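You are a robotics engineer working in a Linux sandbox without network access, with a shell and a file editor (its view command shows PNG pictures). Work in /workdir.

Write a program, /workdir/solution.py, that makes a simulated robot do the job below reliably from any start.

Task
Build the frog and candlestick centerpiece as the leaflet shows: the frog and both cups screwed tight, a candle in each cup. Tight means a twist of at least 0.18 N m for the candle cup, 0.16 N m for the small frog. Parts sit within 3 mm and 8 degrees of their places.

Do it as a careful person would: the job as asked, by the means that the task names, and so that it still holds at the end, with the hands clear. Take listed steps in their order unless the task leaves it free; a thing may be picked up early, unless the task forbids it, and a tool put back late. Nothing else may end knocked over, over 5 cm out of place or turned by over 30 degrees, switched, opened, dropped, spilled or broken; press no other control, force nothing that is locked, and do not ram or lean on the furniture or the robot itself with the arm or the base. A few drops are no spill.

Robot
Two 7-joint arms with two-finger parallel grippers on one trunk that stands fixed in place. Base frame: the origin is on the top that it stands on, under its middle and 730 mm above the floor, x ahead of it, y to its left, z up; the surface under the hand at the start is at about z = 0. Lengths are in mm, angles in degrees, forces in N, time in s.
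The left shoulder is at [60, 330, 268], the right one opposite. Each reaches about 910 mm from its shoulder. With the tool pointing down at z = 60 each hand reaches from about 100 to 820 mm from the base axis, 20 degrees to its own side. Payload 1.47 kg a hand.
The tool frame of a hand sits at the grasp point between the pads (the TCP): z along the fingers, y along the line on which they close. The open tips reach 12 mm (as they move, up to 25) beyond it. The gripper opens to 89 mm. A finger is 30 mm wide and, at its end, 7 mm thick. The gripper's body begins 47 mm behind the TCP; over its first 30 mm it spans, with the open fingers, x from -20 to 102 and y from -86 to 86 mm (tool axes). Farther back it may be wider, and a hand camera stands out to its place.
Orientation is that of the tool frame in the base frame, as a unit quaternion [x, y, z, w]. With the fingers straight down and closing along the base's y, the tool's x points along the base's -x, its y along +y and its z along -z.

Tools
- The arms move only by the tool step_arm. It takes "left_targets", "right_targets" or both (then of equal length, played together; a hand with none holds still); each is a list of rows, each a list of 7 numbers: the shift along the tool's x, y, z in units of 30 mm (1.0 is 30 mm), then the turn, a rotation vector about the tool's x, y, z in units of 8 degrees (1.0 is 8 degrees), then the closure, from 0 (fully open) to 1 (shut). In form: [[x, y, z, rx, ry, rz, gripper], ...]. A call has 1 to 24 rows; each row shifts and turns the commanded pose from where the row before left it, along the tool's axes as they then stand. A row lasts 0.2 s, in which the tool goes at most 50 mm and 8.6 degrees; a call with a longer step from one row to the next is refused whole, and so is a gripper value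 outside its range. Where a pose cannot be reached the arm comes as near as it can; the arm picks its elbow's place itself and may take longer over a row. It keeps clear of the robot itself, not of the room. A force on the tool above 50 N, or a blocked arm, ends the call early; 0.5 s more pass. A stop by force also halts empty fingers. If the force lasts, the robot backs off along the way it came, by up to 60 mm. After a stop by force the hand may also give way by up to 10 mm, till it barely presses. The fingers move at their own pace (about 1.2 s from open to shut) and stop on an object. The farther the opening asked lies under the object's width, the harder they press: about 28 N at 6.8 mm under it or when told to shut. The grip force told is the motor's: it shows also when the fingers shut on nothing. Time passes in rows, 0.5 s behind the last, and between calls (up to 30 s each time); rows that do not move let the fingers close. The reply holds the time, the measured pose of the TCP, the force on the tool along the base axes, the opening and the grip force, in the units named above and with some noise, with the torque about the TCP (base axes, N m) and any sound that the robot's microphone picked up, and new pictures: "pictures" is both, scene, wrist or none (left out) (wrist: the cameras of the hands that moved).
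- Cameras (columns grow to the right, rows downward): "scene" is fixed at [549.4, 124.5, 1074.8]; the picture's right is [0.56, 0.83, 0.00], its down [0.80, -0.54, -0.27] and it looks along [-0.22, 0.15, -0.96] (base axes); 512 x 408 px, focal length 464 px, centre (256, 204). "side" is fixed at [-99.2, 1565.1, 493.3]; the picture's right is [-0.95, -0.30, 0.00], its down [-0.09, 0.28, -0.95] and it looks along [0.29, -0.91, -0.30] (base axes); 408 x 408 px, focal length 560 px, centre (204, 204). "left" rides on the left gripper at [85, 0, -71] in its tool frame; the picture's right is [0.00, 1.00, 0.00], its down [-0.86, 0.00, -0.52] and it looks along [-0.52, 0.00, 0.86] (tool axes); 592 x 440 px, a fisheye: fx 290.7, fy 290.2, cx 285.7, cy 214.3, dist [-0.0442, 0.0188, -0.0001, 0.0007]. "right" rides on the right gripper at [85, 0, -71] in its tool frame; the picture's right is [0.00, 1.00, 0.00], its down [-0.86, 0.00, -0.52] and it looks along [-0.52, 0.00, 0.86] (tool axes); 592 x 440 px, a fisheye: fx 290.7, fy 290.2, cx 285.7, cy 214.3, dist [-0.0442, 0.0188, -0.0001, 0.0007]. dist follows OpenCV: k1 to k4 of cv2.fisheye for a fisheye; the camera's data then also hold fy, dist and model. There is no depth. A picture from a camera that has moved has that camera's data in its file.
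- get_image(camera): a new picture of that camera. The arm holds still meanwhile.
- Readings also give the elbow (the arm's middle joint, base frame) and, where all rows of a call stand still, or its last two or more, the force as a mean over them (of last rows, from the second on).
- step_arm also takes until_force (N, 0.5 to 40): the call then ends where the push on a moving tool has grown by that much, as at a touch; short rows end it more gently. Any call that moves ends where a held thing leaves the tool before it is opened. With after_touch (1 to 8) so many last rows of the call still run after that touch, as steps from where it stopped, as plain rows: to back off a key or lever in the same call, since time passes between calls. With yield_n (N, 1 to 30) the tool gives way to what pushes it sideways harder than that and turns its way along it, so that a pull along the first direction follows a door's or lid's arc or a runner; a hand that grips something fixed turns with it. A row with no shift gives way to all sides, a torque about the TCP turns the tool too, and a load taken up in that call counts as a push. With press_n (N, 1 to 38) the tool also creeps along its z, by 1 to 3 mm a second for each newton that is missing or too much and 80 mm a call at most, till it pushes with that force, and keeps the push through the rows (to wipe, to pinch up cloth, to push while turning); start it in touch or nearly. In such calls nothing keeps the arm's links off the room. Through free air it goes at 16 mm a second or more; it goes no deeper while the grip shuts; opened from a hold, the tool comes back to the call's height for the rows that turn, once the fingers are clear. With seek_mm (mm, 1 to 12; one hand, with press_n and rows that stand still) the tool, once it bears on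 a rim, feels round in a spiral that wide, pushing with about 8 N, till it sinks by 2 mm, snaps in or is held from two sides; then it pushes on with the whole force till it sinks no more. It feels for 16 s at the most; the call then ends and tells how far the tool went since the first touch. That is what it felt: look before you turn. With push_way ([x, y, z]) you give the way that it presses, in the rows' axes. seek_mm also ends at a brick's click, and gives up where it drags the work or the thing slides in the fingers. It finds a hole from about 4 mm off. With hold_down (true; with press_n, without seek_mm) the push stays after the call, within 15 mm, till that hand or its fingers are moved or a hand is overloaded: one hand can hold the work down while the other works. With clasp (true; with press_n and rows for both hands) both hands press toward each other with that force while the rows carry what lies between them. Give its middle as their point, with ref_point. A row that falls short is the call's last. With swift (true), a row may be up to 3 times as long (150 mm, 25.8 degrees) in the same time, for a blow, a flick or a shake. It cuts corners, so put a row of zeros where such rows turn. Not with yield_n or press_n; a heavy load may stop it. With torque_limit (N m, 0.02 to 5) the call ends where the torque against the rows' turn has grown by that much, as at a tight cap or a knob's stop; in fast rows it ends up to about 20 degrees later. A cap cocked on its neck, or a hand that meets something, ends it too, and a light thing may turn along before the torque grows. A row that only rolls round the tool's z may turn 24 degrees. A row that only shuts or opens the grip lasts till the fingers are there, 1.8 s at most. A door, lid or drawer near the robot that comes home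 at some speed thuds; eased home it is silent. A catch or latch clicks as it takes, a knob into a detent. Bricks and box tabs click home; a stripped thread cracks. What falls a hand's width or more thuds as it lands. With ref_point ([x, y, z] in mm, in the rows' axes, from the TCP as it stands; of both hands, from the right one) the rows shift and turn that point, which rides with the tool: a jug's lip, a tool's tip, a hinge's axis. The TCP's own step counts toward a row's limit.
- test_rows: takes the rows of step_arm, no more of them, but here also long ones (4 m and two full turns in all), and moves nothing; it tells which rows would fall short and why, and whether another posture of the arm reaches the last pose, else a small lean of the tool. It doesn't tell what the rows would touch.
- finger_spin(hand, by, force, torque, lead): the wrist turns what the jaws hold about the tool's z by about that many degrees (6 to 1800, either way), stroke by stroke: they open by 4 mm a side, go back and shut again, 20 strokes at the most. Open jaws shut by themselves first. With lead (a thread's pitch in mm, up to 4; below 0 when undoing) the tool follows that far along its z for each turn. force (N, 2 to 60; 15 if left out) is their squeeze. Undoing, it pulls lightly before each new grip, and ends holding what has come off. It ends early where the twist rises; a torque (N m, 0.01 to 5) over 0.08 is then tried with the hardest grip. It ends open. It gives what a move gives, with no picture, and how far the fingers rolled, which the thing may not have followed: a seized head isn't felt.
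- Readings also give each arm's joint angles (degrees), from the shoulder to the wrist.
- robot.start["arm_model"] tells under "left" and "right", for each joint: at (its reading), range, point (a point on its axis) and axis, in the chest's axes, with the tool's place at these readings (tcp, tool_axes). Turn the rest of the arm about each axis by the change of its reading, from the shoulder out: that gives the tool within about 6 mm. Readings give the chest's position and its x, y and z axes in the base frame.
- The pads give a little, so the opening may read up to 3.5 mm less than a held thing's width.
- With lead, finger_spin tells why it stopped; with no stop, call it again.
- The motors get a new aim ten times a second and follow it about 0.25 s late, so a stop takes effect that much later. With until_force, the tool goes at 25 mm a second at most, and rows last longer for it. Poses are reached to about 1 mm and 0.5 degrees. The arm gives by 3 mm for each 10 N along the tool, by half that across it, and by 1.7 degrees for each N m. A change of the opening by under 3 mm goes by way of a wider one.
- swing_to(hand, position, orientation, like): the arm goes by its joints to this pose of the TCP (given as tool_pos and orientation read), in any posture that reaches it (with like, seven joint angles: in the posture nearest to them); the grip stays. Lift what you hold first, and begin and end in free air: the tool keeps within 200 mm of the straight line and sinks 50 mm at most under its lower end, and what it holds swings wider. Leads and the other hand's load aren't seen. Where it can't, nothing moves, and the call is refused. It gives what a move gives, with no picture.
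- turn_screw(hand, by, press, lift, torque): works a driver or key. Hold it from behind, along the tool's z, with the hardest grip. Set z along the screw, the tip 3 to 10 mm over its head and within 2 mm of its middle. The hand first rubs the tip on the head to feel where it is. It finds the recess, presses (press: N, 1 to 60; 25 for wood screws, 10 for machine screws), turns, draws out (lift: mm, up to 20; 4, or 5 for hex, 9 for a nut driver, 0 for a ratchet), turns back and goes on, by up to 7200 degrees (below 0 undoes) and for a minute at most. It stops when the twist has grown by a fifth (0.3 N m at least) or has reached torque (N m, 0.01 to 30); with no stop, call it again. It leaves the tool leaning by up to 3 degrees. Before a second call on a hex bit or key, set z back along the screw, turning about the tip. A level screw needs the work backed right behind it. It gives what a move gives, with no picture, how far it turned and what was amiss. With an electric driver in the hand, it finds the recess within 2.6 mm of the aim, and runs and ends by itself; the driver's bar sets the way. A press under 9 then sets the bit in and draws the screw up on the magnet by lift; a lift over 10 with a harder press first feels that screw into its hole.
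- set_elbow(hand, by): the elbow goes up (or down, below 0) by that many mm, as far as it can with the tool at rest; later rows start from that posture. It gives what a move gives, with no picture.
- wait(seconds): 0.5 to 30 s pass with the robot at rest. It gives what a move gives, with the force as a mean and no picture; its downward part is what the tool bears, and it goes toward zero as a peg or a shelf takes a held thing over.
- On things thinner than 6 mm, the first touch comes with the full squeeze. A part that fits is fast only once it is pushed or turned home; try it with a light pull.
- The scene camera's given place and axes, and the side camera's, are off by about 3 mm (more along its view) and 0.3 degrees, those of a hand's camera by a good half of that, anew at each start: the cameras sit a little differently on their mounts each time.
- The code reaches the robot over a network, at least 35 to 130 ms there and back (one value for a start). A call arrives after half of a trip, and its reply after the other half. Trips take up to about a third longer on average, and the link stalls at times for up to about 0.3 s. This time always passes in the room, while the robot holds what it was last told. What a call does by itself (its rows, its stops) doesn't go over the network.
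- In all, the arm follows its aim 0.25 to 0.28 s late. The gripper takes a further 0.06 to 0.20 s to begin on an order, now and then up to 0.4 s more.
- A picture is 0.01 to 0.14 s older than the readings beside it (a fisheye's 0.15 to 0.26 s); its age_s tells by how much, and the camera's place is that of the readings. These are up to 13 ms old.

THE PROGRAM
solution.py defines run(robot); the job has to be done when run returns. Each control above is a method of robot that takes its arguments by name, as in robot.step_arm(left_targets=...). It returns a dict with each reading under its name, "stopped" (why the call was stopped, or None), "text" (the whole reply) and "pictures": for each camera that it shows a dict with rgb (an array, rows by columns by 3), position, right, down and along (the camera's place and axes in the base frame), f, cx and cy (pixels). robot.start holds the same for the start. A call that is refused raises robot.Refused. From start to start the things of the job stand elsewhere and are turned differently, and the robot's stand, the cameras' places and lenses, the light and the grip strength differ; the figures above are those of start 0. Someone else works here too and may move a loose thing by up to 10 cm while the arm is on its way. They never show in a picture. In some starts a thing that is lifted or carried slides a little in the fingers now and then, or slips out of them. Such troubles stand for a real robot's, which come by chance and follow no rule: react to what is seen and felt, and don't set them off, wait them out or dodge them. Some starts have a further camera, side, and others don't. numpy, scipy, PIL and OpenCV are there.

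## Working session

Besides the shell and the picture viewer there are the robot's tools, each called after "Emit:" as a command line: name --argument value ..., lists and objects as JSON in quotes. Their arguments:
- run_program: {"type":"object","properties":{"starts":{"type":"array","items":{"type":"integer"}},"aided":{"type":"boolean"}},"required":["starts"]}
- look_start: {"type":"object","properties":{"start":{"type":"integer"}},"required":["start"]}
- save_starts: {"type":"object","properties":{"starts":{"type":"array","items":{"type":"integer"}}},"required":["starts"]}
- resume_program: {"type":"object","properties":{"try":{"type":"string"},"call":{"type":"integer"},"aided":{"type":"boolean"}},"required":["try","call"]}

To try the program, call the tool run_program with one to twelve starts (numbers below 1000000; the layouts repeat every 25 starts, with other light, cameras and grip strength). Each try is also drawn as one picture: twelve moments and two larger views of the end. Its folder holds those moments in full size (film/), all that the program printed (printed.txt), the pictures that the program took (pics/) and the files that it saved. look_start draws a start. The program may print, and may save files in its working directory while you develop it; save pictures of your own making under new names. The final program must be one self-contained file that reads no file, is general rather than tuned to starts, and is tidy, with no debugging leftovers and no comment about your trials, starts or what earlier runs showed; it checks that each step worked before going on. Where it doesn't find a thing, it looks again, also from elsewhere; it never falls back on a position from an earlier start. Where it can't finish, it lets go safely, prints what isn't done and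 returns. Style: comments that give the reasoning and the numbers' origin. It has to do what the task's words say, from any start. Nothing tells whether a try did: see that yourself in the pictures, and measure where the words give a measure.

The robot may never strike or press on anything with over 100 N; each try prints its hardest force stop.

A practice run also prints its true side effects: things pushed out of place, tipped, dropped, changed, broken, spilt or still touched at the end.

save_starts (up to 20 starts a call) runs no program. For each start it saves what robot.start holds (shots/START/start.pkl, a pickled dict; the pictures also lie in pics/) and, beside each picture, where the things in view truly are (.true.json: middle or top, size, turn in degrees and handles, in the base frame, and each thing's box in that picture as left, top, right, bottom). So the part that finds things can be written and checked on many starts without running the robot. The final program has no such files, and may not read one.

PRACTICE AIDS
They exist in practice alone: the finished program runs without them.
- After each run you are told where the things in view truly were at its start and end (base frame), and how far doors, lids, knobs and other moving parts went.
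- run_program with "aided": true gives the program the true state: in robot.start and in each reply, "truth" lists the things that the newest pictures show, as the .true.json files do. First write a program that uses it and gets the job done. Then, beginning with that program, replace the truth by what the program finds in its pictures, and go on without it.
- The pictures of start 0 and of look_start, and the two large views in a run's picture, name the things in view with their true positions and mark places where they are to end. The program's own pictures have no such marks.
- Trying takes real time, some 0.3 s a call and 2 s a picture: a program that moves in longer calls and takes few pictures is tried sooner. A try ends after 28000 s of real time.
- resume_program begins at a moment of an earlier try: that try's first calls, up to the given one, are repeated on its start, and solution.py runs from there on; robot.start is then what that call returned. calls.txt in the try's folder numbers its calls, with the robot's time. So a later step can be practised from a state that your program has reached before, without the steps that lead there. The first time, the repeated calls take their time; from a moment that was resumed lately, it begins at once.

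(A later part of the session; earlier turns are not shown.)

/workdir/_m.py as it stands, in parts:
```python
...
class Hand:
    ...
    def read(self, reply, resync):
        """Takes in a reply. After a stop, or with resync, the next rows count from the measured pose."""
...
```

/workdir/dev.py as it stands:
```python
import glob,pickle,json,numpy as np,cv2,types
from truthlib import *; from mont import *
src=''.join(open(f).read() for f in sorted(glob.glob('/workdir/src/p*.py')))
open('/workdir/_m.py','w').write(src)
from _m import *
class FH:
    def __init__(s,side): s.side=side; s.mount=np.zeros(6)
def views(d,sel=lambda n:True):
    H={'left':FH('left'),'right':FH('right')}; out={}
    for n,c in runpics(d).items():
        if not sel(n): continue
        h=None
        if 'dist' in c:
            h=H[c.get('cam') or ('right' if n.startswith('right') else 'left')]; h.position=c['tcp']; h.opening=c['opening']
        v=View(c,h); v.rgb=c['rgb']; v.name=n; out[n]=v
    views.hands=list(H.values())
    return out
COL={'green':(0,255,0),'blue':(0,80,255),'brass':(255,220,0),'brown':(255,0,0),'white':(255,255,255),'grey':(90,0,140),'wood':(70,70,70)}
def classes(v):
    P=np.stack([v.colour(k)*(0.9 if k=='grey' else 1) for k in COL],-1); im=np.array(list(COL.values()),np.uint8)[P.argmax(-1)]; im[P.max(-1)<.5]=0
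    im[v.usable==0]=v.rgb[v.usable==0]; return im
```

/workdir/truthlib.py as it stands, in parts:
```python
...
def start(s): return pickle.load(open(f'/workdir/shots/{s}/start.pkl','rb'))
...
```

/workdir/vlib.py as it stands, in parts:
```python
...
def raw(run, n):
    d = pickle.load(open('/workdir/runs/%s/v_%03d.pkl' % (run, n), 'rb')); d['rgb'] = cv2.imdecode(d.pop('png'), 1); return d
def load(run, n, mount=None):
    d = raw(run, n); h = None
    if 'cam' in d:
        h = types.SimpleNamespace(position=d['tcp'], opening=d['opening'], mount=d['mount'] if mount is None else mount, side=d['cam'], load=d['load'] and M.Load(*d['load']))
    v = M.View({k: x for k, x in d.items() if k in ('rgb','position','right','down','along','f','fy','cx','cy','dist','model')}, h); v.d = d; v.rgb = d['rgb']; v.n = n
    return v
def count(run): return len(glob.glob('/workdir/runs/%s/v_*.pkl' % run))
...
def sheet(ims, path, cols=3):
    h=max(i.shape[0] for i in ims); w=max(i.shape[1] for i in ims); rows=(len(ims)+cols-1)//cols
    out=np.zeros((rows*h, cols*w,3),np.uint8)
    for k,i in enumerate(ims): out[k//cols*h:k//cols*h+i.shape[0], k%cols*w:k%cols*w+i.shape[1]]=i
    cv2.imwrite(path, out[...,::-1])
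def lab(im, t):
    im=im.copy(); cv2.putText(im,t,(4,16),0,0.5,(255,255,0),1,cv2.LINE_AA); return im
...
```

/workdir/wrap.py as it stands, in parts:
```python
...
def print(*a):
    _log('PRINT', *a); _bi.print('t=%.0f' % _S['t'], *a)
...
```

View /workdir/view/s.png

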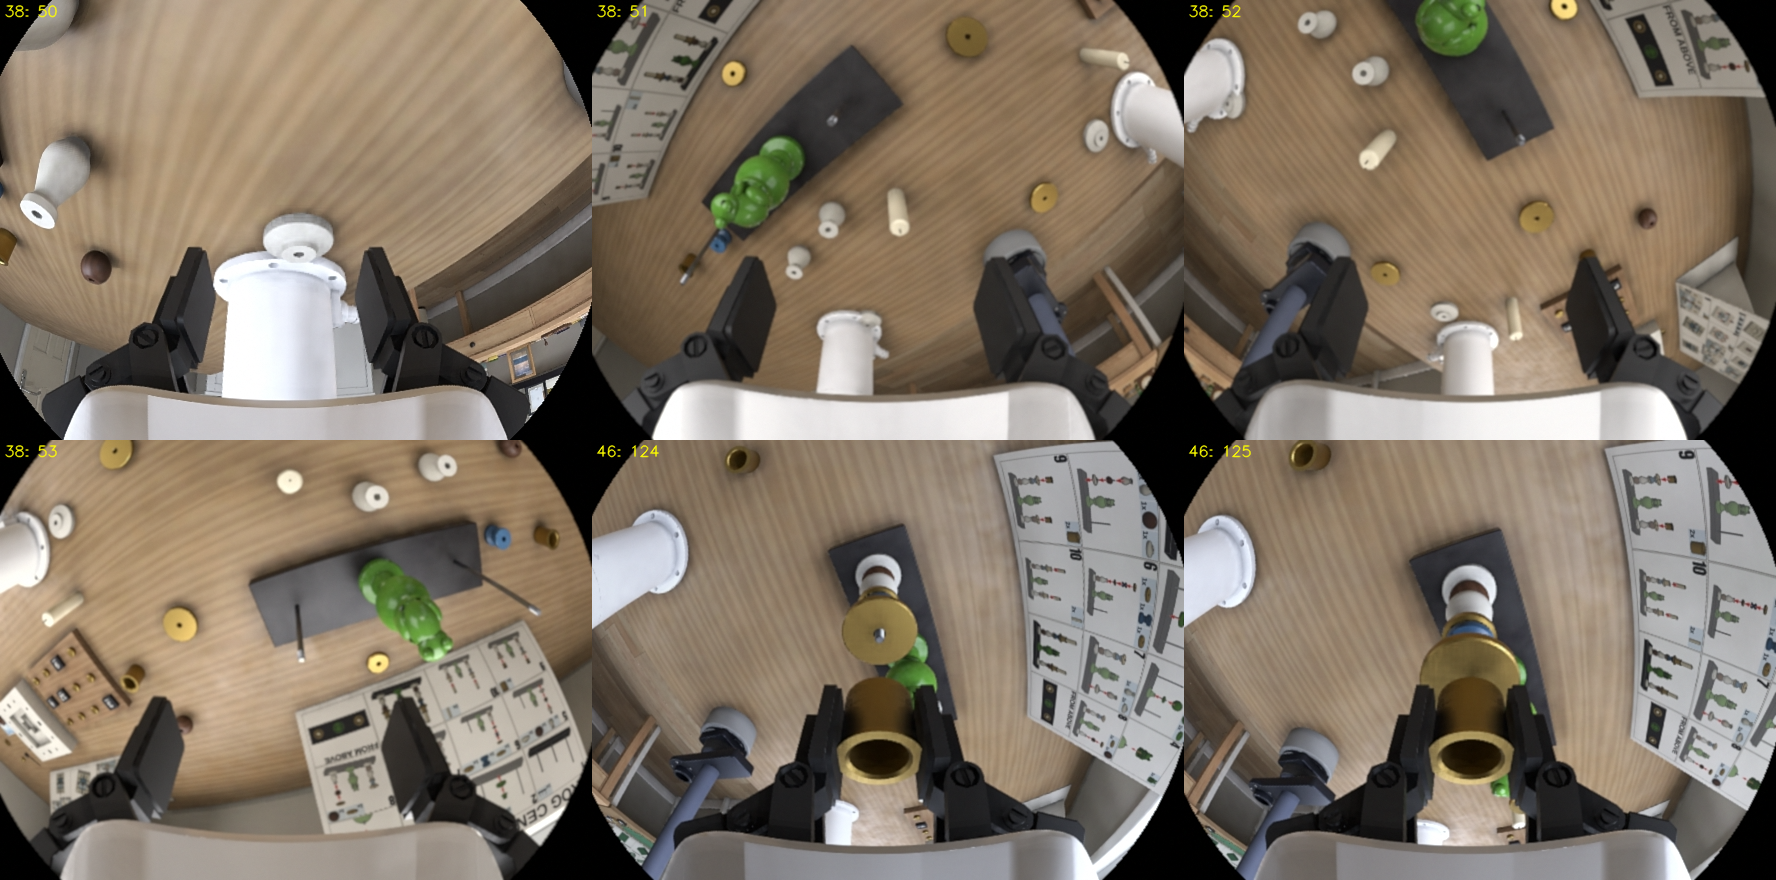

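```bash
cd /workdir && python3 - <<'EOF'
import glob,re,pickle,cv2,numpy as np
seen={}
for f in sorted(glob.glob('runs/0[123]*/log.txt')):
    s=int(re.search(r'start(\d+)',f).group(1)); t=open(f).read()
    g={h:[float(x) for x in re.findall(r' %s step .* op [1-5]\d\.\d (\d\d\.\d)'%h,t)] for h in 'lr'}
    rs=re.findall(r'(\w) step n=10 torque_limit=([\d.]+) .*? T([-\d.]+) op [\d.]+ ([\d.]+).*?(row \d+|$)',t,re.M)
    if g['l'] or g['r']: seen[s]=(f.split('/')[1],{h:round(float(np.median(v)),1) for h,v in g.items() if v},rs)
for s,(run,g,rs) in sorted(seen.items()):
    cl={}
    for n in range(1,24):
        try: d=pickle.load(open('runs/%s/v_%03d.pkl'%(run,n),'rb'))
        except Exception: continue
        im=cv2.imdecode(d['png'],1)[20:300,100:490]; cl.setdefault(d.get('cam','scene'),[]).append((im.max(2)>=250).mean())
    print(s,g,' clip',{k[0]:'%.2f'%np.max(v) for k,v in cl.items()},[(a[1],a[2],a[4][4:]) for a in rs])
EOF
```

```text
0 {'l': 27.7}  clip {'s': '0.02', 'l': '0.00', 'r': '0.00'} []
1 {'l': 27.9}  clip {'s': '0.01', 'l': '0.00', 'r': '0.00'} []
2 {'l': 25.4, 'r': 25.7}  clip {'s': '0.02', 'l': '0.01', 'r': '0.01'} []
3 {'l': 27.6, 'r': 27.8}  clip {'s': '0.00', 'l': '0.00', 'r': '0.00'} []
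4 {'l': 27.2, 'r': 27.6}  clip {'s': '0.11', 'l': '0.00', 'r': '0.01'} []
5 {'l': 24.9, 'r': 24.6}  clip {'s': '0.04', 'l': '0.00', 'r': '0.01'} []
6 {'l': 27.6, 'r': 27.6}  clip {'s': '0.06', 'l': '0.00', 'r': '0.01'} []
7 {'l': 27.5, 'r': 27.8}  clip {'s': '0.05', 'l': '0.00', 'r': '0.00'} []
8 {'l': 28.0, 'r': 27.9}  clip {'s': '0.07', 'l': '0.00', 'r': '0.00'} []
9 {'l': 24.0, 'r': 23.5}  clip {'s': '0.00', 'l': '0.01', 'r': '0.00'} []
10 {'l': 27.6, 'r': 27.4}  clip {'s': '0.00', 'l': '0.00', 'r': '0.00'} []
11 {'r': 27.8}  clip {'s': '0.08', 'l': '0.00', 'r': '0.01'} []
12 {'l': 27.0, 'r': 27.7}  clip {'s': '0.01', 'l': '0.00', 'r': '0.00'} [('0.192', '-0.07', '3'), ('0.216', '-0.13', '3'), ('0.216', '-0.19', '2')]
13 {'l': 27.7, 'r': 27.4}  clip {'s': '0.01', 'l': '0.00', 'r': '0.00'} [('0.192', '-0.12', '3'), ('0.216', '-0.23', '3'), ('0.216', '-0.08', '3')]
14 {'l': 22.0, 'r': 21.7}  clip {'s': '0.01', 'l': '0.00', 'r': '0.00'} []
15 {'l': 27.8, 'r': 27.7}  clip {'s': '0.03', 'l': '0.01', 'r': '0.00'} [('0.192', '-0.26', '2'), ('0.216', '-0.21', '2'), ('0.216', '-0.13', '2')]
16 {'l': 27.7, 'r': 27.4}  clip {'s': '0.02', 'l': '0.00', 'r': '0.00'} []
17 {'l': 27.9, 'r': 27.6}  clip {'s': '0.00', 'l': '0.00', 'r': '0.01'} []
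18 {'r': 27.5}  clip {'s': '0.00', 'l': '0.00', 'r': '0.00'} []
19 {'l': 28.1, 'r': 27.4}  clip {'s': '0.03', 'l': '0.00', 'r': '0.00'} []
20 {'r': 27.4}  clip {'s': '0.04', 'l': '0.00', 'r': '0.00'} []
21 {'l': 27.8, 'r': 27.6}  clip {'s': '0.00', 'l': '0.00', 'r': '0.00'} []
22 {'l': 27.9, 'r': 27.7}  clip {'s': '0.03', 'l': '0.00', 'r': '0.00'} []
23 {'l': 27.7, 'r': 27.6}  clip {'s': '0.06', 'l': '0.00', 'r': '0.00'} []
24 {'l': 27.3, 'r': 28.0}  clip {'s': '0.11', 'l': '0.00', 'r': '0.00'} []
25 {'l': 26.8}  clip {'s': '0.10', 'l': '0.01', 'r': '0.00'} [('0.192', '-0.20', '3'), ('0.216', '-0.19', '2'), ('0.216', '-0.17', '2')]
26 {'l': 27.6, 'r': 27.7}  clip {'s': '0.00', 'l': '0.00', 'r': '0.03'} [('0.192', '-0.25', '3'), ('0.216', '-0.16', '2'), ('0.216', '-0.15', '3')]
27 {'l': 27.5, 'r': 27.7}  clip {'s': '0.03', 'l': '0.00', 'r': '0.00'} [('0.192', '-0.31', '3'), ('0.216', '-0.20', '2'), ('0.216', '-0.19', '3')]
28 {'r': 27.7}  clip {'s': '0.01', 'l': '0.01', 'r': '0.00'} [('0.192', '-0.22', '3'), ('0.216', '-0.12', '3'), ('0.216', '-0.16', '2')]
29 {'r': 27.7}  clip {'s': '0.06', 'l': '0.00', 'r': '0.00'} [('0.192', '-0.25', '3'), ('0.216', '-0.11', '3'), ('0.216', '-0.20', '3')]
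30 {'l': 27.8, 'r': 27.6}  clip {'s': '0.00', 'l': '0.00', 'r': '0.00'} [('0.192', '-0.23', '3'), ('0.216', '-0.12', '2'), ('0.216', '-0.11', '3')]
31 {'l': 27.9, 'r': 27.7}  clip {'s': '0.04', 'l': '0.00', 'r': '0.01'} [('0.192', '-0.20', '2'), ('0.216', '-0.23', '3'), ('0.216', '-0.13', '3')]
32 {'l': 27.7, 'r': 27.2}  clip {'s': '0.03', 'l': '0.00', 'r': '0.00'} [('0.192', '-0.15', '2'), ('0.216', '-0.11', '2'), ('0.216', '-0.21', '3')]
33 {'l': 27.8, 'r': 27.7}  clip {'s': '0.04', 'l': '0.00', 'r': '0.02'} [('0.192', '-0.27', '3'), ('0.216', '-0.19', '2'), ('0.216', '-0.25', '3')]
34 {'l': 27.7, 'r': 27.7}  clip {'s': '0.03', 'l': '0.00', 'r': '0.01'} [('0.192', '-0.22', '2'), ('0.216', '-0.06', '6'), ('0.216', '-0.31', '2')]
35 {'l': 27.7, 'r': 27.6}  clip {'s': '0.00', 'l': '0.00', 'r': '0.00'} [('0.192', '-0.17', '2'), ('0.216', '-0.28', '2'), ('0.216', '-0.12', '3')]
36 {'r': 27.8}  clip {'s': '0.09', 'l': '0.00', 'r': '0.00'} [('0.192', '-0.09', '2'), ('0.216', '-0.25', '2'), ('0.216', '-0.15', '3')]
37 {'l': 27.6, 'r': 27.7}  clip {'s': '0.05', 'l': '0.00', 'r': '0.00'} [('0.192', '0.02', '2'), ('0.216', '-0.17', '2'), ('0.216', '-0.17', '2')]
38 {'l': 27.7, 'r': 27.7}  clip {'s': '0.02', 'l': '0.02', 'r': '0.15'} [('0.192', '-0.17', '3')]
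39 {'l': 27.7, 'r': 27.7}  clip {'s': '0.03', 'l': '0.00', 'r': '0.00'} [('0.192', '-0.44', '2'), ('0.216', '-0.15', '2'), ('0.216', '-0.06', '2')]
40 {'l': 27.8, 'r': 27.6}  clip {'s': '0.00', 'l': '0.01', 'r': '0.00'} [('0.192', '-0.12', '3'), ('0.216', '-0.22', '3'), ('0.216', '-0.21', '3')]
41 {'l': 27.8, 'r': 27.7}  clip {'s': '0.06', 'l': '0.01', 'r': '0.00'} [('0.192', '-0.20', '3'), ('0.216', '-0.17', '2'), ('0.216', '-0.14', '3')]
42 {'l': 26.8, 'r': 26.7}  clip {'s': '0.03', 'l': '0.00', 'r': '0.05'} [('0.192', '-0.23', '3'), ('0.216', '-0.20', '3'), ('0.216', '-0.08', '7')]
43 {'r': 27.8}  clip {'s': '0.06', 'l': '0.00', 'r': '0.91'} [('0.192', '-0.30', '2')]
44 {'l': 27.8, 'r': 27.7}  clip {'s': '0.02', 'l': '0.00', 'r': '0.00'} [('0.192', '-0.18', '3'), ('0.216', '-0.25', '2'), ('0.216', '-0.22', '3')]
45 {'l': 27.6, 'r': 27.8}  clip {'s': '0.03', 'l': '0.00', 'r': '0.00'} [('0.192', '-0.31', '2'), ('0.216', '-0.18', '2'), ('0.216', '-0.13', '2')]
46 {'l': 19.7, 'r': 19.8}  clip {'s': '0.02', 'l': '0.00', 'r': '0.00'} [('0.192', '-0.01', '3'), ('0.216', '0.13', ''), ('0.216', '0.10', '')]
47 {'l': 27.8, 'r': 27.7}  clip {'s': '0.05', 'l': '0.00', 'r': '0.01'} [('0.192', '-0.17', '3'), ('0.216', '-0.17', '2'), ('0.216', '-0.20', '2')]
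48 {'l': 27.6, 'r': 27.7}  clip {'s': '0.00', 'l': '0.00', 'r': '0.01'} [('0.192', '-0.15', '3'), ('0.216', '-0.18', '2'), ('0.216', '-0.16', '3')]
```

Emit:
save_starts --starts '[100,101,102,103,104,105,106,107,108,109,110,111,112,113,114,115,116,117,118,119]'

```text
shots/100: start.pkl, pics/000_scene.true.json, pics/000_right.true.json, pics/000_left.true.json, pics/000_side.true.json
shots/101: start.pkl, pics/000_scene.true.json, pics/000_right.true.json, pics/000_left.true.json, pics/000_side.true.json
shots/102: start.pkl, pics/000_scene.true.json, pics/000_right.true.json, pics/000_left.true.json, pics/000_side.true.json
shots/103: start.pkl, pics/000_scene.true.json, pics/000_right.true.json, pics/000_left.true.json, pics/000_side.true.json
shots/104: start.pkl, pics/000_scene.true.json, pics/000_right.true.json, pics/000_left.true.json, pics/000_side.true.json
shots/105: start.pkl, pics/000_scene.true.json, pics/000_right.true.json, pics/000_left.true.json, pics/000_side.true.json
shots/106: start.pkl, pics/000_scene.true.json, pics/000_right.true.json, pics/000_left.true.json, pics/000_side.true.json
shots/107: start.pkl, pics/000_scene.true.json, pics/000_right.true.json, pics/000_left.true.json, pics/000_side.true.json
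shots/108: start.pkl, pics/000_scene.true.json, pics/000_right.true.json, pics/000_left.true.json, pics/000_side.true.json
shots/109: start.pkl, pics/000_scene.true.json, pics/000_right.true.json, pics/000_left.true.json, pics/000_side.true.json
shots/110: start.pkl, pics/000_scene.true.json, pics/000_right.true.json, pics/000_left.true.json, pics/000_side.true.json
shots/111: start.pkl, pics/000_scene.true.json, pics/000_right.true.json, pics/000_left.true.json, pics/000_side.true.json
shots/112: start.pkl, pics/000_scene.true.json, pics/000_right.true.json, pics/000_left.true.json, pics/000_side.true.json
shots/113: start.pkl, pics/000_scene.true.json, pics/000_right.true.json, pics/000_left.true.json, pics/000_side.true.json
shots/114: start.pkl, pics/000_scene.true.json, pics/000_right.true.json, pics/000_left.true.json, pics/000_side.true.json
shots/115: start.pkl, pics/000_scene.true.json, pics/000_right.true.json, pics/000_left.true.json, pics/000_side.true.json
shots/116: start.pkl, pics/000_scene.true.json, pics/000_right.true.json, pics/000_left.true.json, pics/000_side.true.json
shots/117: start.pkl, pics/000_scene.true.json, pics/000_right.true.json, pics/000_left.true.json, pics/000_side.true.json
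shots/118: start.pkl, pics/000_scene.true.json, pics/000_right.true.json, pics/000_left.true.json, pics/000_side.true.json
shots/119: start.pkl, pics/000_scene.true.json, pics/000_right.true.json, pics/000_left.true.json, pics/000_side.true.json
```

```bash
cd /workdir && cat exp_torque.py t_tq.py; grep -l "TQ\|TORQ" runs/*/log.txt | head; ls runs | sed 's/_.*//' | uniq -c | tr '\n' ' '
```

```text
_sc0 = Job.screw
def _sc1(s, hand):
    r = _sc0(s, hand)
    if r and not s.table.base.stacks['tall'][-1:] == ['candle cup']:
        hand.fingers(0); _log('  yaw %.2f' % bearing(hand.axes[:, 0]))
        for k in range(8):
            hand.follow([(hand.aim[0], hand.aim[1] @ turn('z', 0.5 * j)) for j in (1, 2, 2, 2)])
            _log('  yaw %.2f' % bearing(hand.axes[:, 0]))
            if abs(_S['tq']) > 0.33: break
    return r
Job.screw = _sc1
import re,glob,sys
for f in sorted(glob.glob('runs/021_start*/log.txt'))+sorted(glob.glob('runs/020_start*/log.txt')):
    L=open(f).read().split('\n')
    for i,l in enumerate(L):
        if '>> screw' in l:
            out=[];rolled=[];z=[];T=None;y0=None;Fs=[]
            for m in L[i+1:i+40]:
                if '= sits' in m or '>>' in m or 'PRINT' in m: break
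                if ' fing ' in m:
                    rolled.append(re.search(r'rolled: ([-\d.]+)',m).group(1)+'/'+re.search(r'strokes: (\d+)',m).group(1)+('!' if 'torque asked' in m else '?' if 'stopped' in m else ''))
                if ' step ' in m:
                    T=float(re.search(r' T(-?[\d.]+)',m).group(1)); g=re.search(r'op ([\d.]+) ([\d.]+)',m).groups()
                    if float(g[1])>5: grip=g
                if 'yaw' in m and ' step' not in m:
                    y=float(m.split()[-1])
                    if y0 is None: y0=y
                    else: out.append('%.1f:%.2f'%((y0-y+180)%360-180,T))
            print(f.split('/')[1][4:],l.split('screw')[1].split('[')[1][:6],rolled,grip,' '.join(out))
      1 003       1 004       1 005       6 006       1 007       1 008       1 009       1 010       1 011       1 012       1 013       1 014       1 015       1 016      12 017       7 018       3 019       2 020      12 021       1 022      12 023      10 024      12 025       1 026       1 027       4 028       1 029      12 030 
```

Emit:
save_starts --starts '[120,121,122,123,124,125,126,127,128,129,130,131,132,133,134,135,136,137,138,139]'

```text
shots/120: start.pkl, pics/000_scene.true.json, pics/000_right.true.json, pics/000_left.true.json, pics/000_side.true.json
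shots/121: start.pkl, pics/000_scene.true.json, pics/000_right.true.json, pics/000_left.true.json, pics/000_side.true.json
shots/122: start.pkl, pics/000_scene.true.json, pics/000_right.true.json, pics/000_left.true.json, pics/000_side.true.json
shots/123: start.pkl, pics/000_scene.true.json, pics/000_right.true.json, pics/000_left.true.json, pics/000_side.true.json
shots/124: start.pkl, pics/000_scene.true.json, pics/000_right.true.json, pics/000_left.true.json, pics/000_side.true.json
shots/125: start.pkl, pics/000_scene.true.json, pics/000_right.true.json, pics/000_left.true.json, pics/000_side.true.json
shots/126: start.pkl, pics/000_scene.true.json, pics/000_right.true.json, pics/000_left.true.json, pics/000_side.true.json
shots/127: start.pkl, pics/000_scene.true.json, pics/000_right.true.json, pics/000_left.true.json, pics/000_side.true.json
shots/128: start.pkl, pics/000_scene.true.json, pics/000_right.true.json, pics/000_left.true.json, pics/000_side.true.json
shots/129: start.pkl, pics/000_scene.true.json, pics/000_right.true.json, pics/000_left.true.json, pics/000_side.true.json
shots/130: start.pkl, pics/000_scene.true.json, pics/000_right.true.json, pics/000_left.true.json, pics/000_side.true.json
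shots/131: start.pkl, pics/000_scene.true.json, pics/000_right.true.json, pics/000_left.true.json, pics/000_side.true.json
shots/132: start.pkl, pics/000_scene.true.json, pics/000_right.true.json, pics/000_left.true.json, pics/000_side.true.json
shots/133: start.pkl, pics/000_scene.true.json, pics/000_right.true.json, pics/000_left.true.json, pics/000_side.true.json
shots/134: start.pkl, pics/000_scene.true.json, pics/000_right.true.json, pics/000_left.true.json, pics/000_side.true.json
shots/135: start.pkl, pics/000_scene.true.json, pics/000_right.true.json, pics/000_left.true.json, pics/000_side.true.json
shots/136: start.pkl, pics/000_scene.true.json, pics/000_right.true.json, pics/000_left.true.json, pics/000_side.true.json
shots/137: start.pkl, pics/000_scene.true.json, pics/000_right.true.json, pics/000_left.true.json, pics/000_side.true.json
shots/138: start.pkl, pics/000_scene.true.json, pics/000_right.true.json, pics/000_left.true.json, pics/000_side.true.json
shots/139: start.pkl, pics/000_scene.true.json, pics/000_right.true.json, pics/000_left.true.json, pics/000_side.true.json
```

Emit:
save_starts --starts '[140,141,142,143,144,145,146,147,148,149,150,151,152,153,154,155,156,157,158,159]'

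```text
shots/140: start.pkl, pics/000_scene.true.json, pics/000_right.true.json, pics/000_left.true.json, pics/000_side.true.json
shots/141: start.pkl, pics/000_scene.true.json, pics/000_right.true.json, pics/000_left.true.json, pics/000_side.true.json
shots/142: start.pkl, pics/000_scene.true.json, pics/000_right.true.json, pics/000_left.true.json, pics/000_side.true.json
shots/143: start.pkl, pics/000_scene.true.json, pics/000_right.true.json, pics/000_left.true.json, pics/000_side.true.json
shots/144: start.pkl, pics/000_scene.true.json, pics/000_right.true.json, pics/000_left.true.json, pics/000_side.true.json
shots/145: start.pkl, pics/000_scene.true.json, pics/000_right.true.json, pics/000_left.true.json, pics/000_side.true.json
shots/146: start.pkl, pics/000_scene.true.json, pics/000_right.true.json, pics/000_left.true.json, pics/000_side.true.json
shots/147: start.pkl, pics/000_scene.true.json, pics/000_right.true.json, pics/000_left.true.json, pics/000_side.true.json
shots/148: start.pkl, pics/000_scene.true.json, pics/000_right.true.json, pics/000_left.true.json, pics/000_side.true.json
shots/149: start.pkl, pics/000_scene.true.json, pics/000_right.true.json, pics/000_left.true.json, pics/000_side.true.json
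shots/150: start.pkl, pics/000_scene.true.json, pics/000_right.true.json, pics/000_left.true.json, pics/000_side.true.json
shots/151: start.pkl, pics/000_scene.true.json, pics/000_right.true.json, pics/000_left.true.json, pics/000_side.true.json
shots/152: start.pkl, pics/000_scene.true.json, pics/000_right.true.json, pics/000_left.true.json, pics/000_side.true.json
shots/153: start.pkl, pics/000_scene.true.json, pics/000_right.true.json, pics/000_left.true.json, pics/000_side.true.json
shots/154: start.pkl, pics/000_scene.true.json, pics/000_right.true.json, pics/000_left.true.json, pics/000_side.true.json
shots/155: start.pkl, pics/000_scene.true.json, pics/000_right.true.json, pics/000_left.true.json, pics/000_side.true.json
shots/156: start.pkl, pics/000_scene.true.json, pics/000_right.true.json, pics/000_left.true.json, pics/000_side.true.json
shots/157: start.pkl, pics/000_scene.true.json, pics/000_right.true.json, pics/000_left.true.json, pics/000_side.true.json
shots/158: start.pkl, pics/000_scene.true.json, pics/000_right.true.json, pics/000_left.true.json, pics/000_side.true.json
shots/159: start.pkl, pics/000_scene.true.json, pics/000_right.true.json, pics/000_left.true.json, pics/000_side.true.json
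```

Emit:
save_starts --starts '[160,161,162,163,164,165,166,167,168,169,170,171,172,173,174,175,176,177,178,179]'

```text
shots/160: start.pkl, pics/000_scene.true.json, pics/000_right.true.json, pics/000_left.true.json, pics/000_side.true.json
shots/161: start.pkl, pics/000_scene.true.json, pics/000_right.true.json, pics/000_left.true.json, pics/000_side.true.json
shots/162: start.pkl, pics/000_scene.true.json, pics/000_right.true.json, pics/000_left.true.json, pics/000_side.true.json
shots/163: start.pkl, pics/000_scene.true.json, pics/000_right.true.json, pics/000_left.true.json, pics/000_side.true.json
shots/164: start.pkl, pics/000_scene.true.json, pics/000_right.true.json, pics/000_left.true.json, pics/000_side.true.json
shots/165: start.pkl, pics/000_scene.true.json, pics/000_right.true.json, pics/000_left.true.json, pics/000_side.true.json
shots/166: start.pkl, pics/000_scene.true.json, pics/000_right.true.json, pics/000_left.true.json, pics/000_side.true.json
shots/167: start.pkl, pics/000_scene.true.json, pics/000_right.true.json, pics/000_left.true.json, pics/000_side.true.json
shots/168: start.pkl, pics/000_scene.true.json, pics/000_right.true.json, pics/000_left.true.json, pics/000_side.true.json
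shots/169: start.pkl, pics/000_scene.true.json, pics/000_right.true.json, pics/000_left.true.json, pics/000_side.true.json
shots/170: start.pkl, pics/000_scene.true.json, pics/000_right.true.json, pics/000_left.true.json, pics/000_side.true.json
shots/171: start.pkl, pics/000_scene.true.json, pics/000_right.true.json, pics/000_left.true.json, pics/000_side.true.json
shots/172: start.pkl, pics/000_scene.true.json, pics/000_right.true.json, pics/000_left.true.json, pics/000_side.true.json
shots/173: start.pkl, pics/000_scene.true.json, pics/000_right.true.json, pics/000_left.true.json, pics/000_side.true.json
shots/174: start.pkl, pics/000_scene.true.json, pics/000_right.true.json, pics/000_left.true.json, pics/000_side.true.json
shots/175: start.pkl, pics/000_scene.true.json, pics/000_right.true.json, pics/000_left.true.json, pics/000_side.true.json
shots/176: start.pkl, pics/000_scene.true.json, pics/000_right.true.json, pics/000_left.true.json, pics/000_side.true.json
shots/177: start.pkl, pics/000_scene.true.json, pics/000_right.true.json, pics/000_left.true.json, pics/000_side.true.json
shots/178: start.pkl, pics/000_scene.true.json, pics/000_right.true.json, pics/000_left.true.json, pics/000_side.true.json
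shots/179: start.pkl, pics/000_scene.true.json, pics/000_right.true.json, pics/000_left.true.json, pics/000_side.true.json
```

Emit:
save_starts --starts '[180,181,182,183,184,185,186,187,188,189,190,191,192,193,194,195,196,197,198,43]'

```text
shots/180: start.pkl, pics/000_scene.true.json, pics/000_right.true.json, pics/000_left.true.json, pics/000_side.true.json
shots/181: start.pkl, pics/000_scene.true.json, pics/000_right.true.json, pics/000_left.true.json, pics/000_side.true.json
shots/182: start.pkl, pics/000_scene.true.json, pics/000_right.true.json, pics/000_left.true.json, pics/000_side.true.json
shots/183: start.pkl, pics/000_scene.true.json, pics/000_right.true.json, pics/000_left.true.json, pics/000_side.true.json
shots/184: start.pkl, pics/000_scene.true.json, pics/000_right.true.json, pics/000_left.true.json, pics/000_side.true.json
shots/185: start.pkl, pics/000_scene.true.json, pics/000_right.true.json, pics/000_left.true.json, pics/000_side.true.json
shots/186: start.pkl, pics/000_scene.true.json, pics/000_right.true.json, pics/000_left.true.json, pics/000_side.true.json
shots/187: start.pkl, pics/000_scene.true.json, pics/000_right.true.json, pics/000_left.true.json, pics/000_side.true.json
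shots/188: start.pkl, pics/000_scene.true.json, pics/000_right.true.json, pics/000_left.true.json, pics/000_side.true.json
shots/189: start.pkl, pics/000_scene.true.json, pics/000_right.true.json, pics/000_left.true.json, pics/000_side.true.json
shots/190: start.pkl, pics/000_scene.true.json, pics/000_right.true.json, pics/000_left.true.json, pics/000_side.true.json
shots/191: start.pkl, pics/000_scene.true.json, pics/000_right.true.json, pics/000_left.true.json, pics/000_side.true.json
shots/192: start.pkl, pics/000_scene.true.json, pics/000_right.true.json, pics/000_left.true.json, pics/000_side.true.json
shots/193: start.pkl, pics/000_scene.true.json, pics/000_right.true.json, pics/000_left.true.json, pics/000_side.true.json
shots/194: start.pkl, pics/000_scene.true.json, pics/000_right.true.json, pics/000_left.true.json, pics/000_side.true.json
shots/195: start.pkl, pics/000_scene.true.json, pics/000_right.true.json, pics/000_left.true.json, pics/000_side.true.json
shots/196: start.pkl, pics/000_scene.true.json, pics/000_right.true.json, pics/000_left.true.json, pics/000_side.true.json
shots/197: start.pkl, pics/000_scene.true.json, pics/000_right.true.json, pics/000_left.true.json, pics/000_side.true.json
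shots/198: start.pkl, pics/000_scene.true.json, pics/000_right.true.json, pics/000_left.true.json, pics/000_side.true.json
shots/43: start.pkl, pics/000_scene.true.json, pics/000_right.true.json, pics/000_left.true.json, pics/000_side.true.json
```

```bash
cd /workdir && python3 t_tq.py | head -30 | cut -c1-200; python3 - <<'EOF'
import glob,pickle,cv2,numpy as np
from vlib import sheet, lab
rows=[]
for f in glob.glob('shots/*/start.pkl'):
    s=int(f.split('/')[1]); d=pickle.load(open(f,'rb'))
    for c in ('left','right'):
        im=d['pictures'][c]['rgb']; m=im[20:250,100:490]; g=m.mean(2).astype(np.float32)
        noise=np.median(np.abs(g-cv2.medianBlur(g,3)))
        rows.append((float(np.median(m.max(2))),(m.max(2)>=250).mean(),s,c,im,np.median(m.reshape(-1,3),0),noise))
rows.sort(key=lambda r:r[0]); print(len(rows)); print(np.percentile([r[0] for r in rows],[0,1,2,5,25,50,75,90,95,98,99,100]))
print([(r[2],r[3][0],int(r[0]),round(r[1],2)) for r in rows[-14:]]); print([(r[2],r[3][0],int(r[0])) for r in rows[:6]])
cast=sorted(rows,key=lambda r:r[5][0]/r[5][2]); nz=sorted(rows,key=lambda r:r[6]/r[0])
pick=rows[-8:]+rows[:3]+cast[:2]+cast[-1:]+nz[-2:]
sheet([lab(cv2.resize(r[4],None,fx=.75,fy=.75,interpolation=cv2.INTER_AREA),'%d %s'%(r[2],r[3])) for r in pick],'view/s.png',4)
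EOF
```

```text
start10 frog  ['553.0/8', '651.0/6!'] ('40.7', '27.5') 0.5:0.41
start10 candle ['940.0/6', '311.0/4!'] ('31.2', '28.1') 0.5:0.25 1.3:0.33 2.6:0.18 3.2:0.28 4.2:0.36
start10 candle ['980.0/6', '260.0/4!'] ('31.5', '27.7') 
start11 frog  ['990.0/7', '258.0/4!'] ('40.6', '28.2') 0.7:0.16 2.1:0.11 2.9:0.12 3.7:0.21 4.9:0.21 5.6:0.11 6.8:0.20 7.6:0.19
start11 candle ['980.0/6', '260.0/4!'] ('31.3', '27.9') 0.6:0.23 1.6:0.20 2.5:0.18 3.6:0.24 4.5:0.20 5.5:0.21 6.4:0.24 7.4:0.22
start11 candle ['990.0/7', '233.0/4!'] ('30.9', '27.9') 
start12 frog  ['900.0/6', '644.0/6!'] ('40.0', '26.8') 0.2:0.20 1.3:0.20 2.3:0.25 3.4:0.25 4.2:0.23 5.3:0.37
start12 candle ['980.0/6', '258.0/4!'] ('31.2', '27.9') 0.6:0.21 1.3:0.25 2.7:0.21 3.5:0.13 4.5:0.18 5.6:0.19 6.5:0.19 7.4:0.18
start12 candle ['980.0/6', '258.0/4!'] ('31.0', '27.7') 
start13 frog  ['940.0/6', '310.0/4!'] ('40.5', '27.8') 0.8:0.16 1.5:0.17 2.7:0.25 3.4:0.17 4.5:0.20 5.7:0.15 6.5:0.19 7.7:0.25
start13 candle ['990.0/7', '233.0/4!'] ('31.2', '28.0') 0.6:0.36
start13 candle ['930.0/6', '311.0/4!'] ('31.2', '28.0') 
start4 frog  ['990.0/7', '234.0/4!'] ('41.7', '26.5') 0.4:0.32 1.1:0.30 2.4:0.37
start4 candle ['980.0/6', '286.0/4!'] ('30.8', '27.3') 0.7:0.18 1.9:0.18 2.7:0.15 3.6:0.18 5.0:0.17 5.9:0.18 6.7:0.17 7.5:0.17
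start4 candle ['990.0/7', '234.0/4!'] ('31.3', '27.7') 
start5 frog  ['930.0/6', '283.0/4!'] ('40.4', '24.1') 0.5:0.27 1.4:0.32 2.3:0.31 3.4:0.32 4.5:0.33 5.3:0.38
start6 frog  ['980.0/6', '232.0/4!'] ('41.1', '27.3') 0.0:0.24 1.2:0.34
start6 candle ['1000.0/7', '233.0/4!'] ('31.0', '27.7') 0.8:0.20 1.6:0.21 2.5:0.17 3.5:0.19 4.6:0.21 5.7:0.22 6.6:0.22 7.6:0.21
start6 candle ['940.0/6', '298.0/5!'] ('31.2', '27.7') 
start7 frog  ['990.0/7', '233.0/4!'] ('40.3', '26.9') 0.2:0.23 1.2:0.33 2.1:0.23 3.3:0.34
start7 candle ['1000.0/7', '268.0/5!'] ('31.1', '27.3') 0.7:0.21 1.7:0.20 2.8:0.24 3.8:0.27 4.8:0.18 5.6:0.15 6.9:0.12 7.8:0.13
start7 candle ['980.0/6', '259.0/4!'] ('31.2', '28.0') 
start8 frog  ['850.0/5', '658.0/6!'] ('40.5', '27.7') 0.7:0.34
start8 candle ['980.0/6', '258.0/4!'] ('31.0', '27.9') 0.1:0.16 1.2:0.33 2.4:0.23 3.1:0.32 4.3:0.32 5.4:0.21 6.0:0.43
start8 candle ['980.0/6', '258.0/4!'] ('30.8', '28.1') 
start9 frog  ['930.0/6', '310.0/4!'] ('39.9', '23.7') 0.7:0.13 1.7:0.21 2.8:0.25 3.5:0.24 4.8:0.21 5.7:0.25 6.3:0.27 7.7:0.32
start9 candle ['930.0/6', '310.0/5!'] ('31.2', '24.0') 0.6:0.17 1.3:0.25 2.4:0.18 3.4:0.26 4.4:0.28 5.3:0.30 6.2:0.31 7.2:0.31
start9 candle ['980.0/6', '258.0/4!'] ('31.2', '23.6') 
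250
[120.   122.96 125.98 129.   141.25 150.5  160.   169.1  176.   186.06
 195.51 255.  ]
[(164, 'r', 176, np.float64(0.0)), (146, 'r', 176, np.float64(0.01)), (5, 'r', 178, np.float64(0.01)), (133, 'r', 178, np.float64(0.0)), (107, 'r', 181, np.float64(0.01)), (137, 'r', 182, np.float64(0.03)), (136, 'r', 183, np.float64(0.01)), (156, 'r', 185, np.float64(0.01)), (148, 'l', 186, np.float64(0.01)), (193, 'r', 189, np.float64(0.01)), (2, 'l', 195, np.float64(0.0)), (173, 'l', 196, np.float64(0.01)), (106, 'r', 198, np.float64(0.01)), (43, 'r', 255, np.float64(0.97))]
[(162, 'l', 120), (24, 'r', 120), (135, 'r', 121), (13, 'l', 125), (186, 'l', 125), (196, 'r', 126)]Traceback (most recent call last):
  File "/workdir/t_tq.py", line 12, in <module>
    T=float(re.search(r' T(-?[\d.]+)',m).group(1)); g=re.search(r'op ([\d.]+) ([\d.]+)',m).groups()
            ^^^^^^^^^^^^^^^^^^^^^^^^^^^^^^^^^^
AttributeError: 'NoneType' object has no attribute 'group'
```

View /workdir/view/s.png

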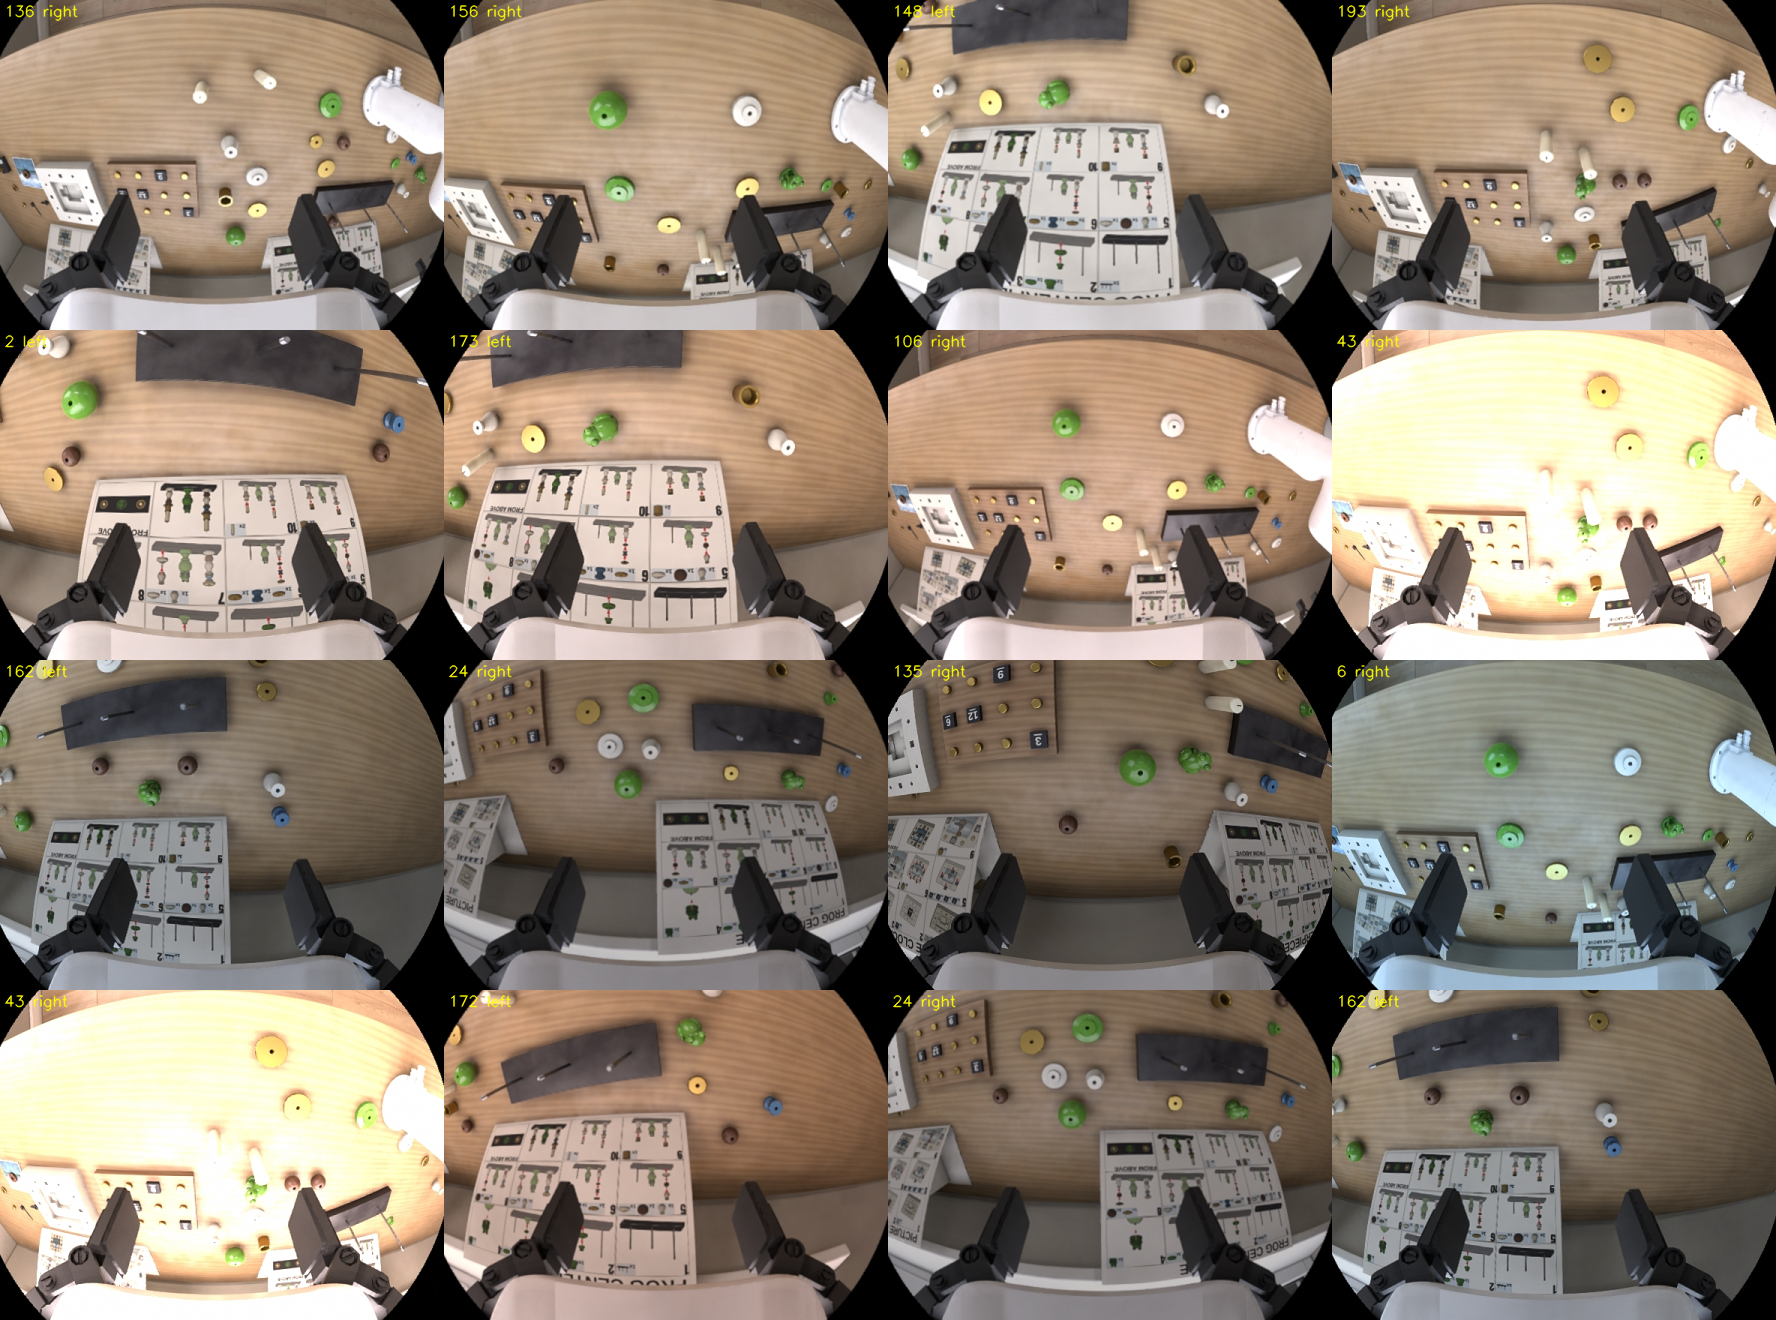

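```bash
cd /workdir && python3 - <<'EOF'
from vlib import *
import json
for run,n in (('030_start46',125),('030_start47',count('030_start47'))):
    d=raw(run,n); print([ (t['name'],t['centre'],t.get('yaw')) for t in d['truth'] if 'cup' in t['name'] or 'frog' in t['name'] or 'candle' in t['name']]); print([t['name'] for t in d['truth']])
print(set(k for t in d['truth'] for k in t))
names=set()
for f in glob.glob('shots/1*/pics/*.true.json'):
    j=json.load(open(f)); j=j if isinstance(j,list) else j.get('things',j)
    names|={t['name'] for t in j}
print(names)
EOF
sed -n 655,675p runs/030_start46/calls.txt | cut -c1-150
```

```text
[('short candle', [305.0, -205.0, 44.0], -28.0)]
['three-rod base', 'round foot', 'ball bead', 'vase spindle', 'spacer ring', 'spool spindle', 'drip pan', 'finial foot', 'tapered stem', 'finial collar', 'finial ball', 'round foot', 'vase spindle', 'ball bead', 'drip pan', 'short candle']
[('short candle', [430.0, -260.0, 189.0], -159.0)]
['three-rod base', 'round foot', 'ball bead', 'vase spindle', 'spacer ring', 'spool spindle', 'drip pan', 'finial foot', 'tapered stem', 'finial collar', 'finial ball', 'round foot', 'vase spindle', 'ball bead', 'drip pan', 'short candle']
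{'size', 'foot_top_z', 'tilt', 'name', 'centre', 'yaw'}
{'finial collar', 'spool spindle', 'three-rod base', 'round foot', 'ball bead', 'drip pan', 'finial ball', 'vase spindle', 'tapered stem', 'spacer ring', 'finial foot', 'short candle'}
655 1125.0 s step_arm
656 1125.2 s get_image
657 1127.3 s step_arm
658 1132.5 s step_arm
659 1133.9 s step_arm
660 1197.8 s finger_spin
661 1261.8 s finger_spin
662 1315.4 s finger_spin
663 1316.8 s step_arm
664 1320.7 s step_arm
665 1321.9 s step_arm
666 1382.6 s finger_spin
667 1434.6 s finger_spin
668 1435.8 s step_arm
669 1439.2 s step_arm
670 1440.5 s step_arm
671 1500.7 s finger_spin
672 1502.1 s step_arm
673 1503.0 s step_arm
674 1508.5 s step_arm
675 1510.7 s step_arm
```

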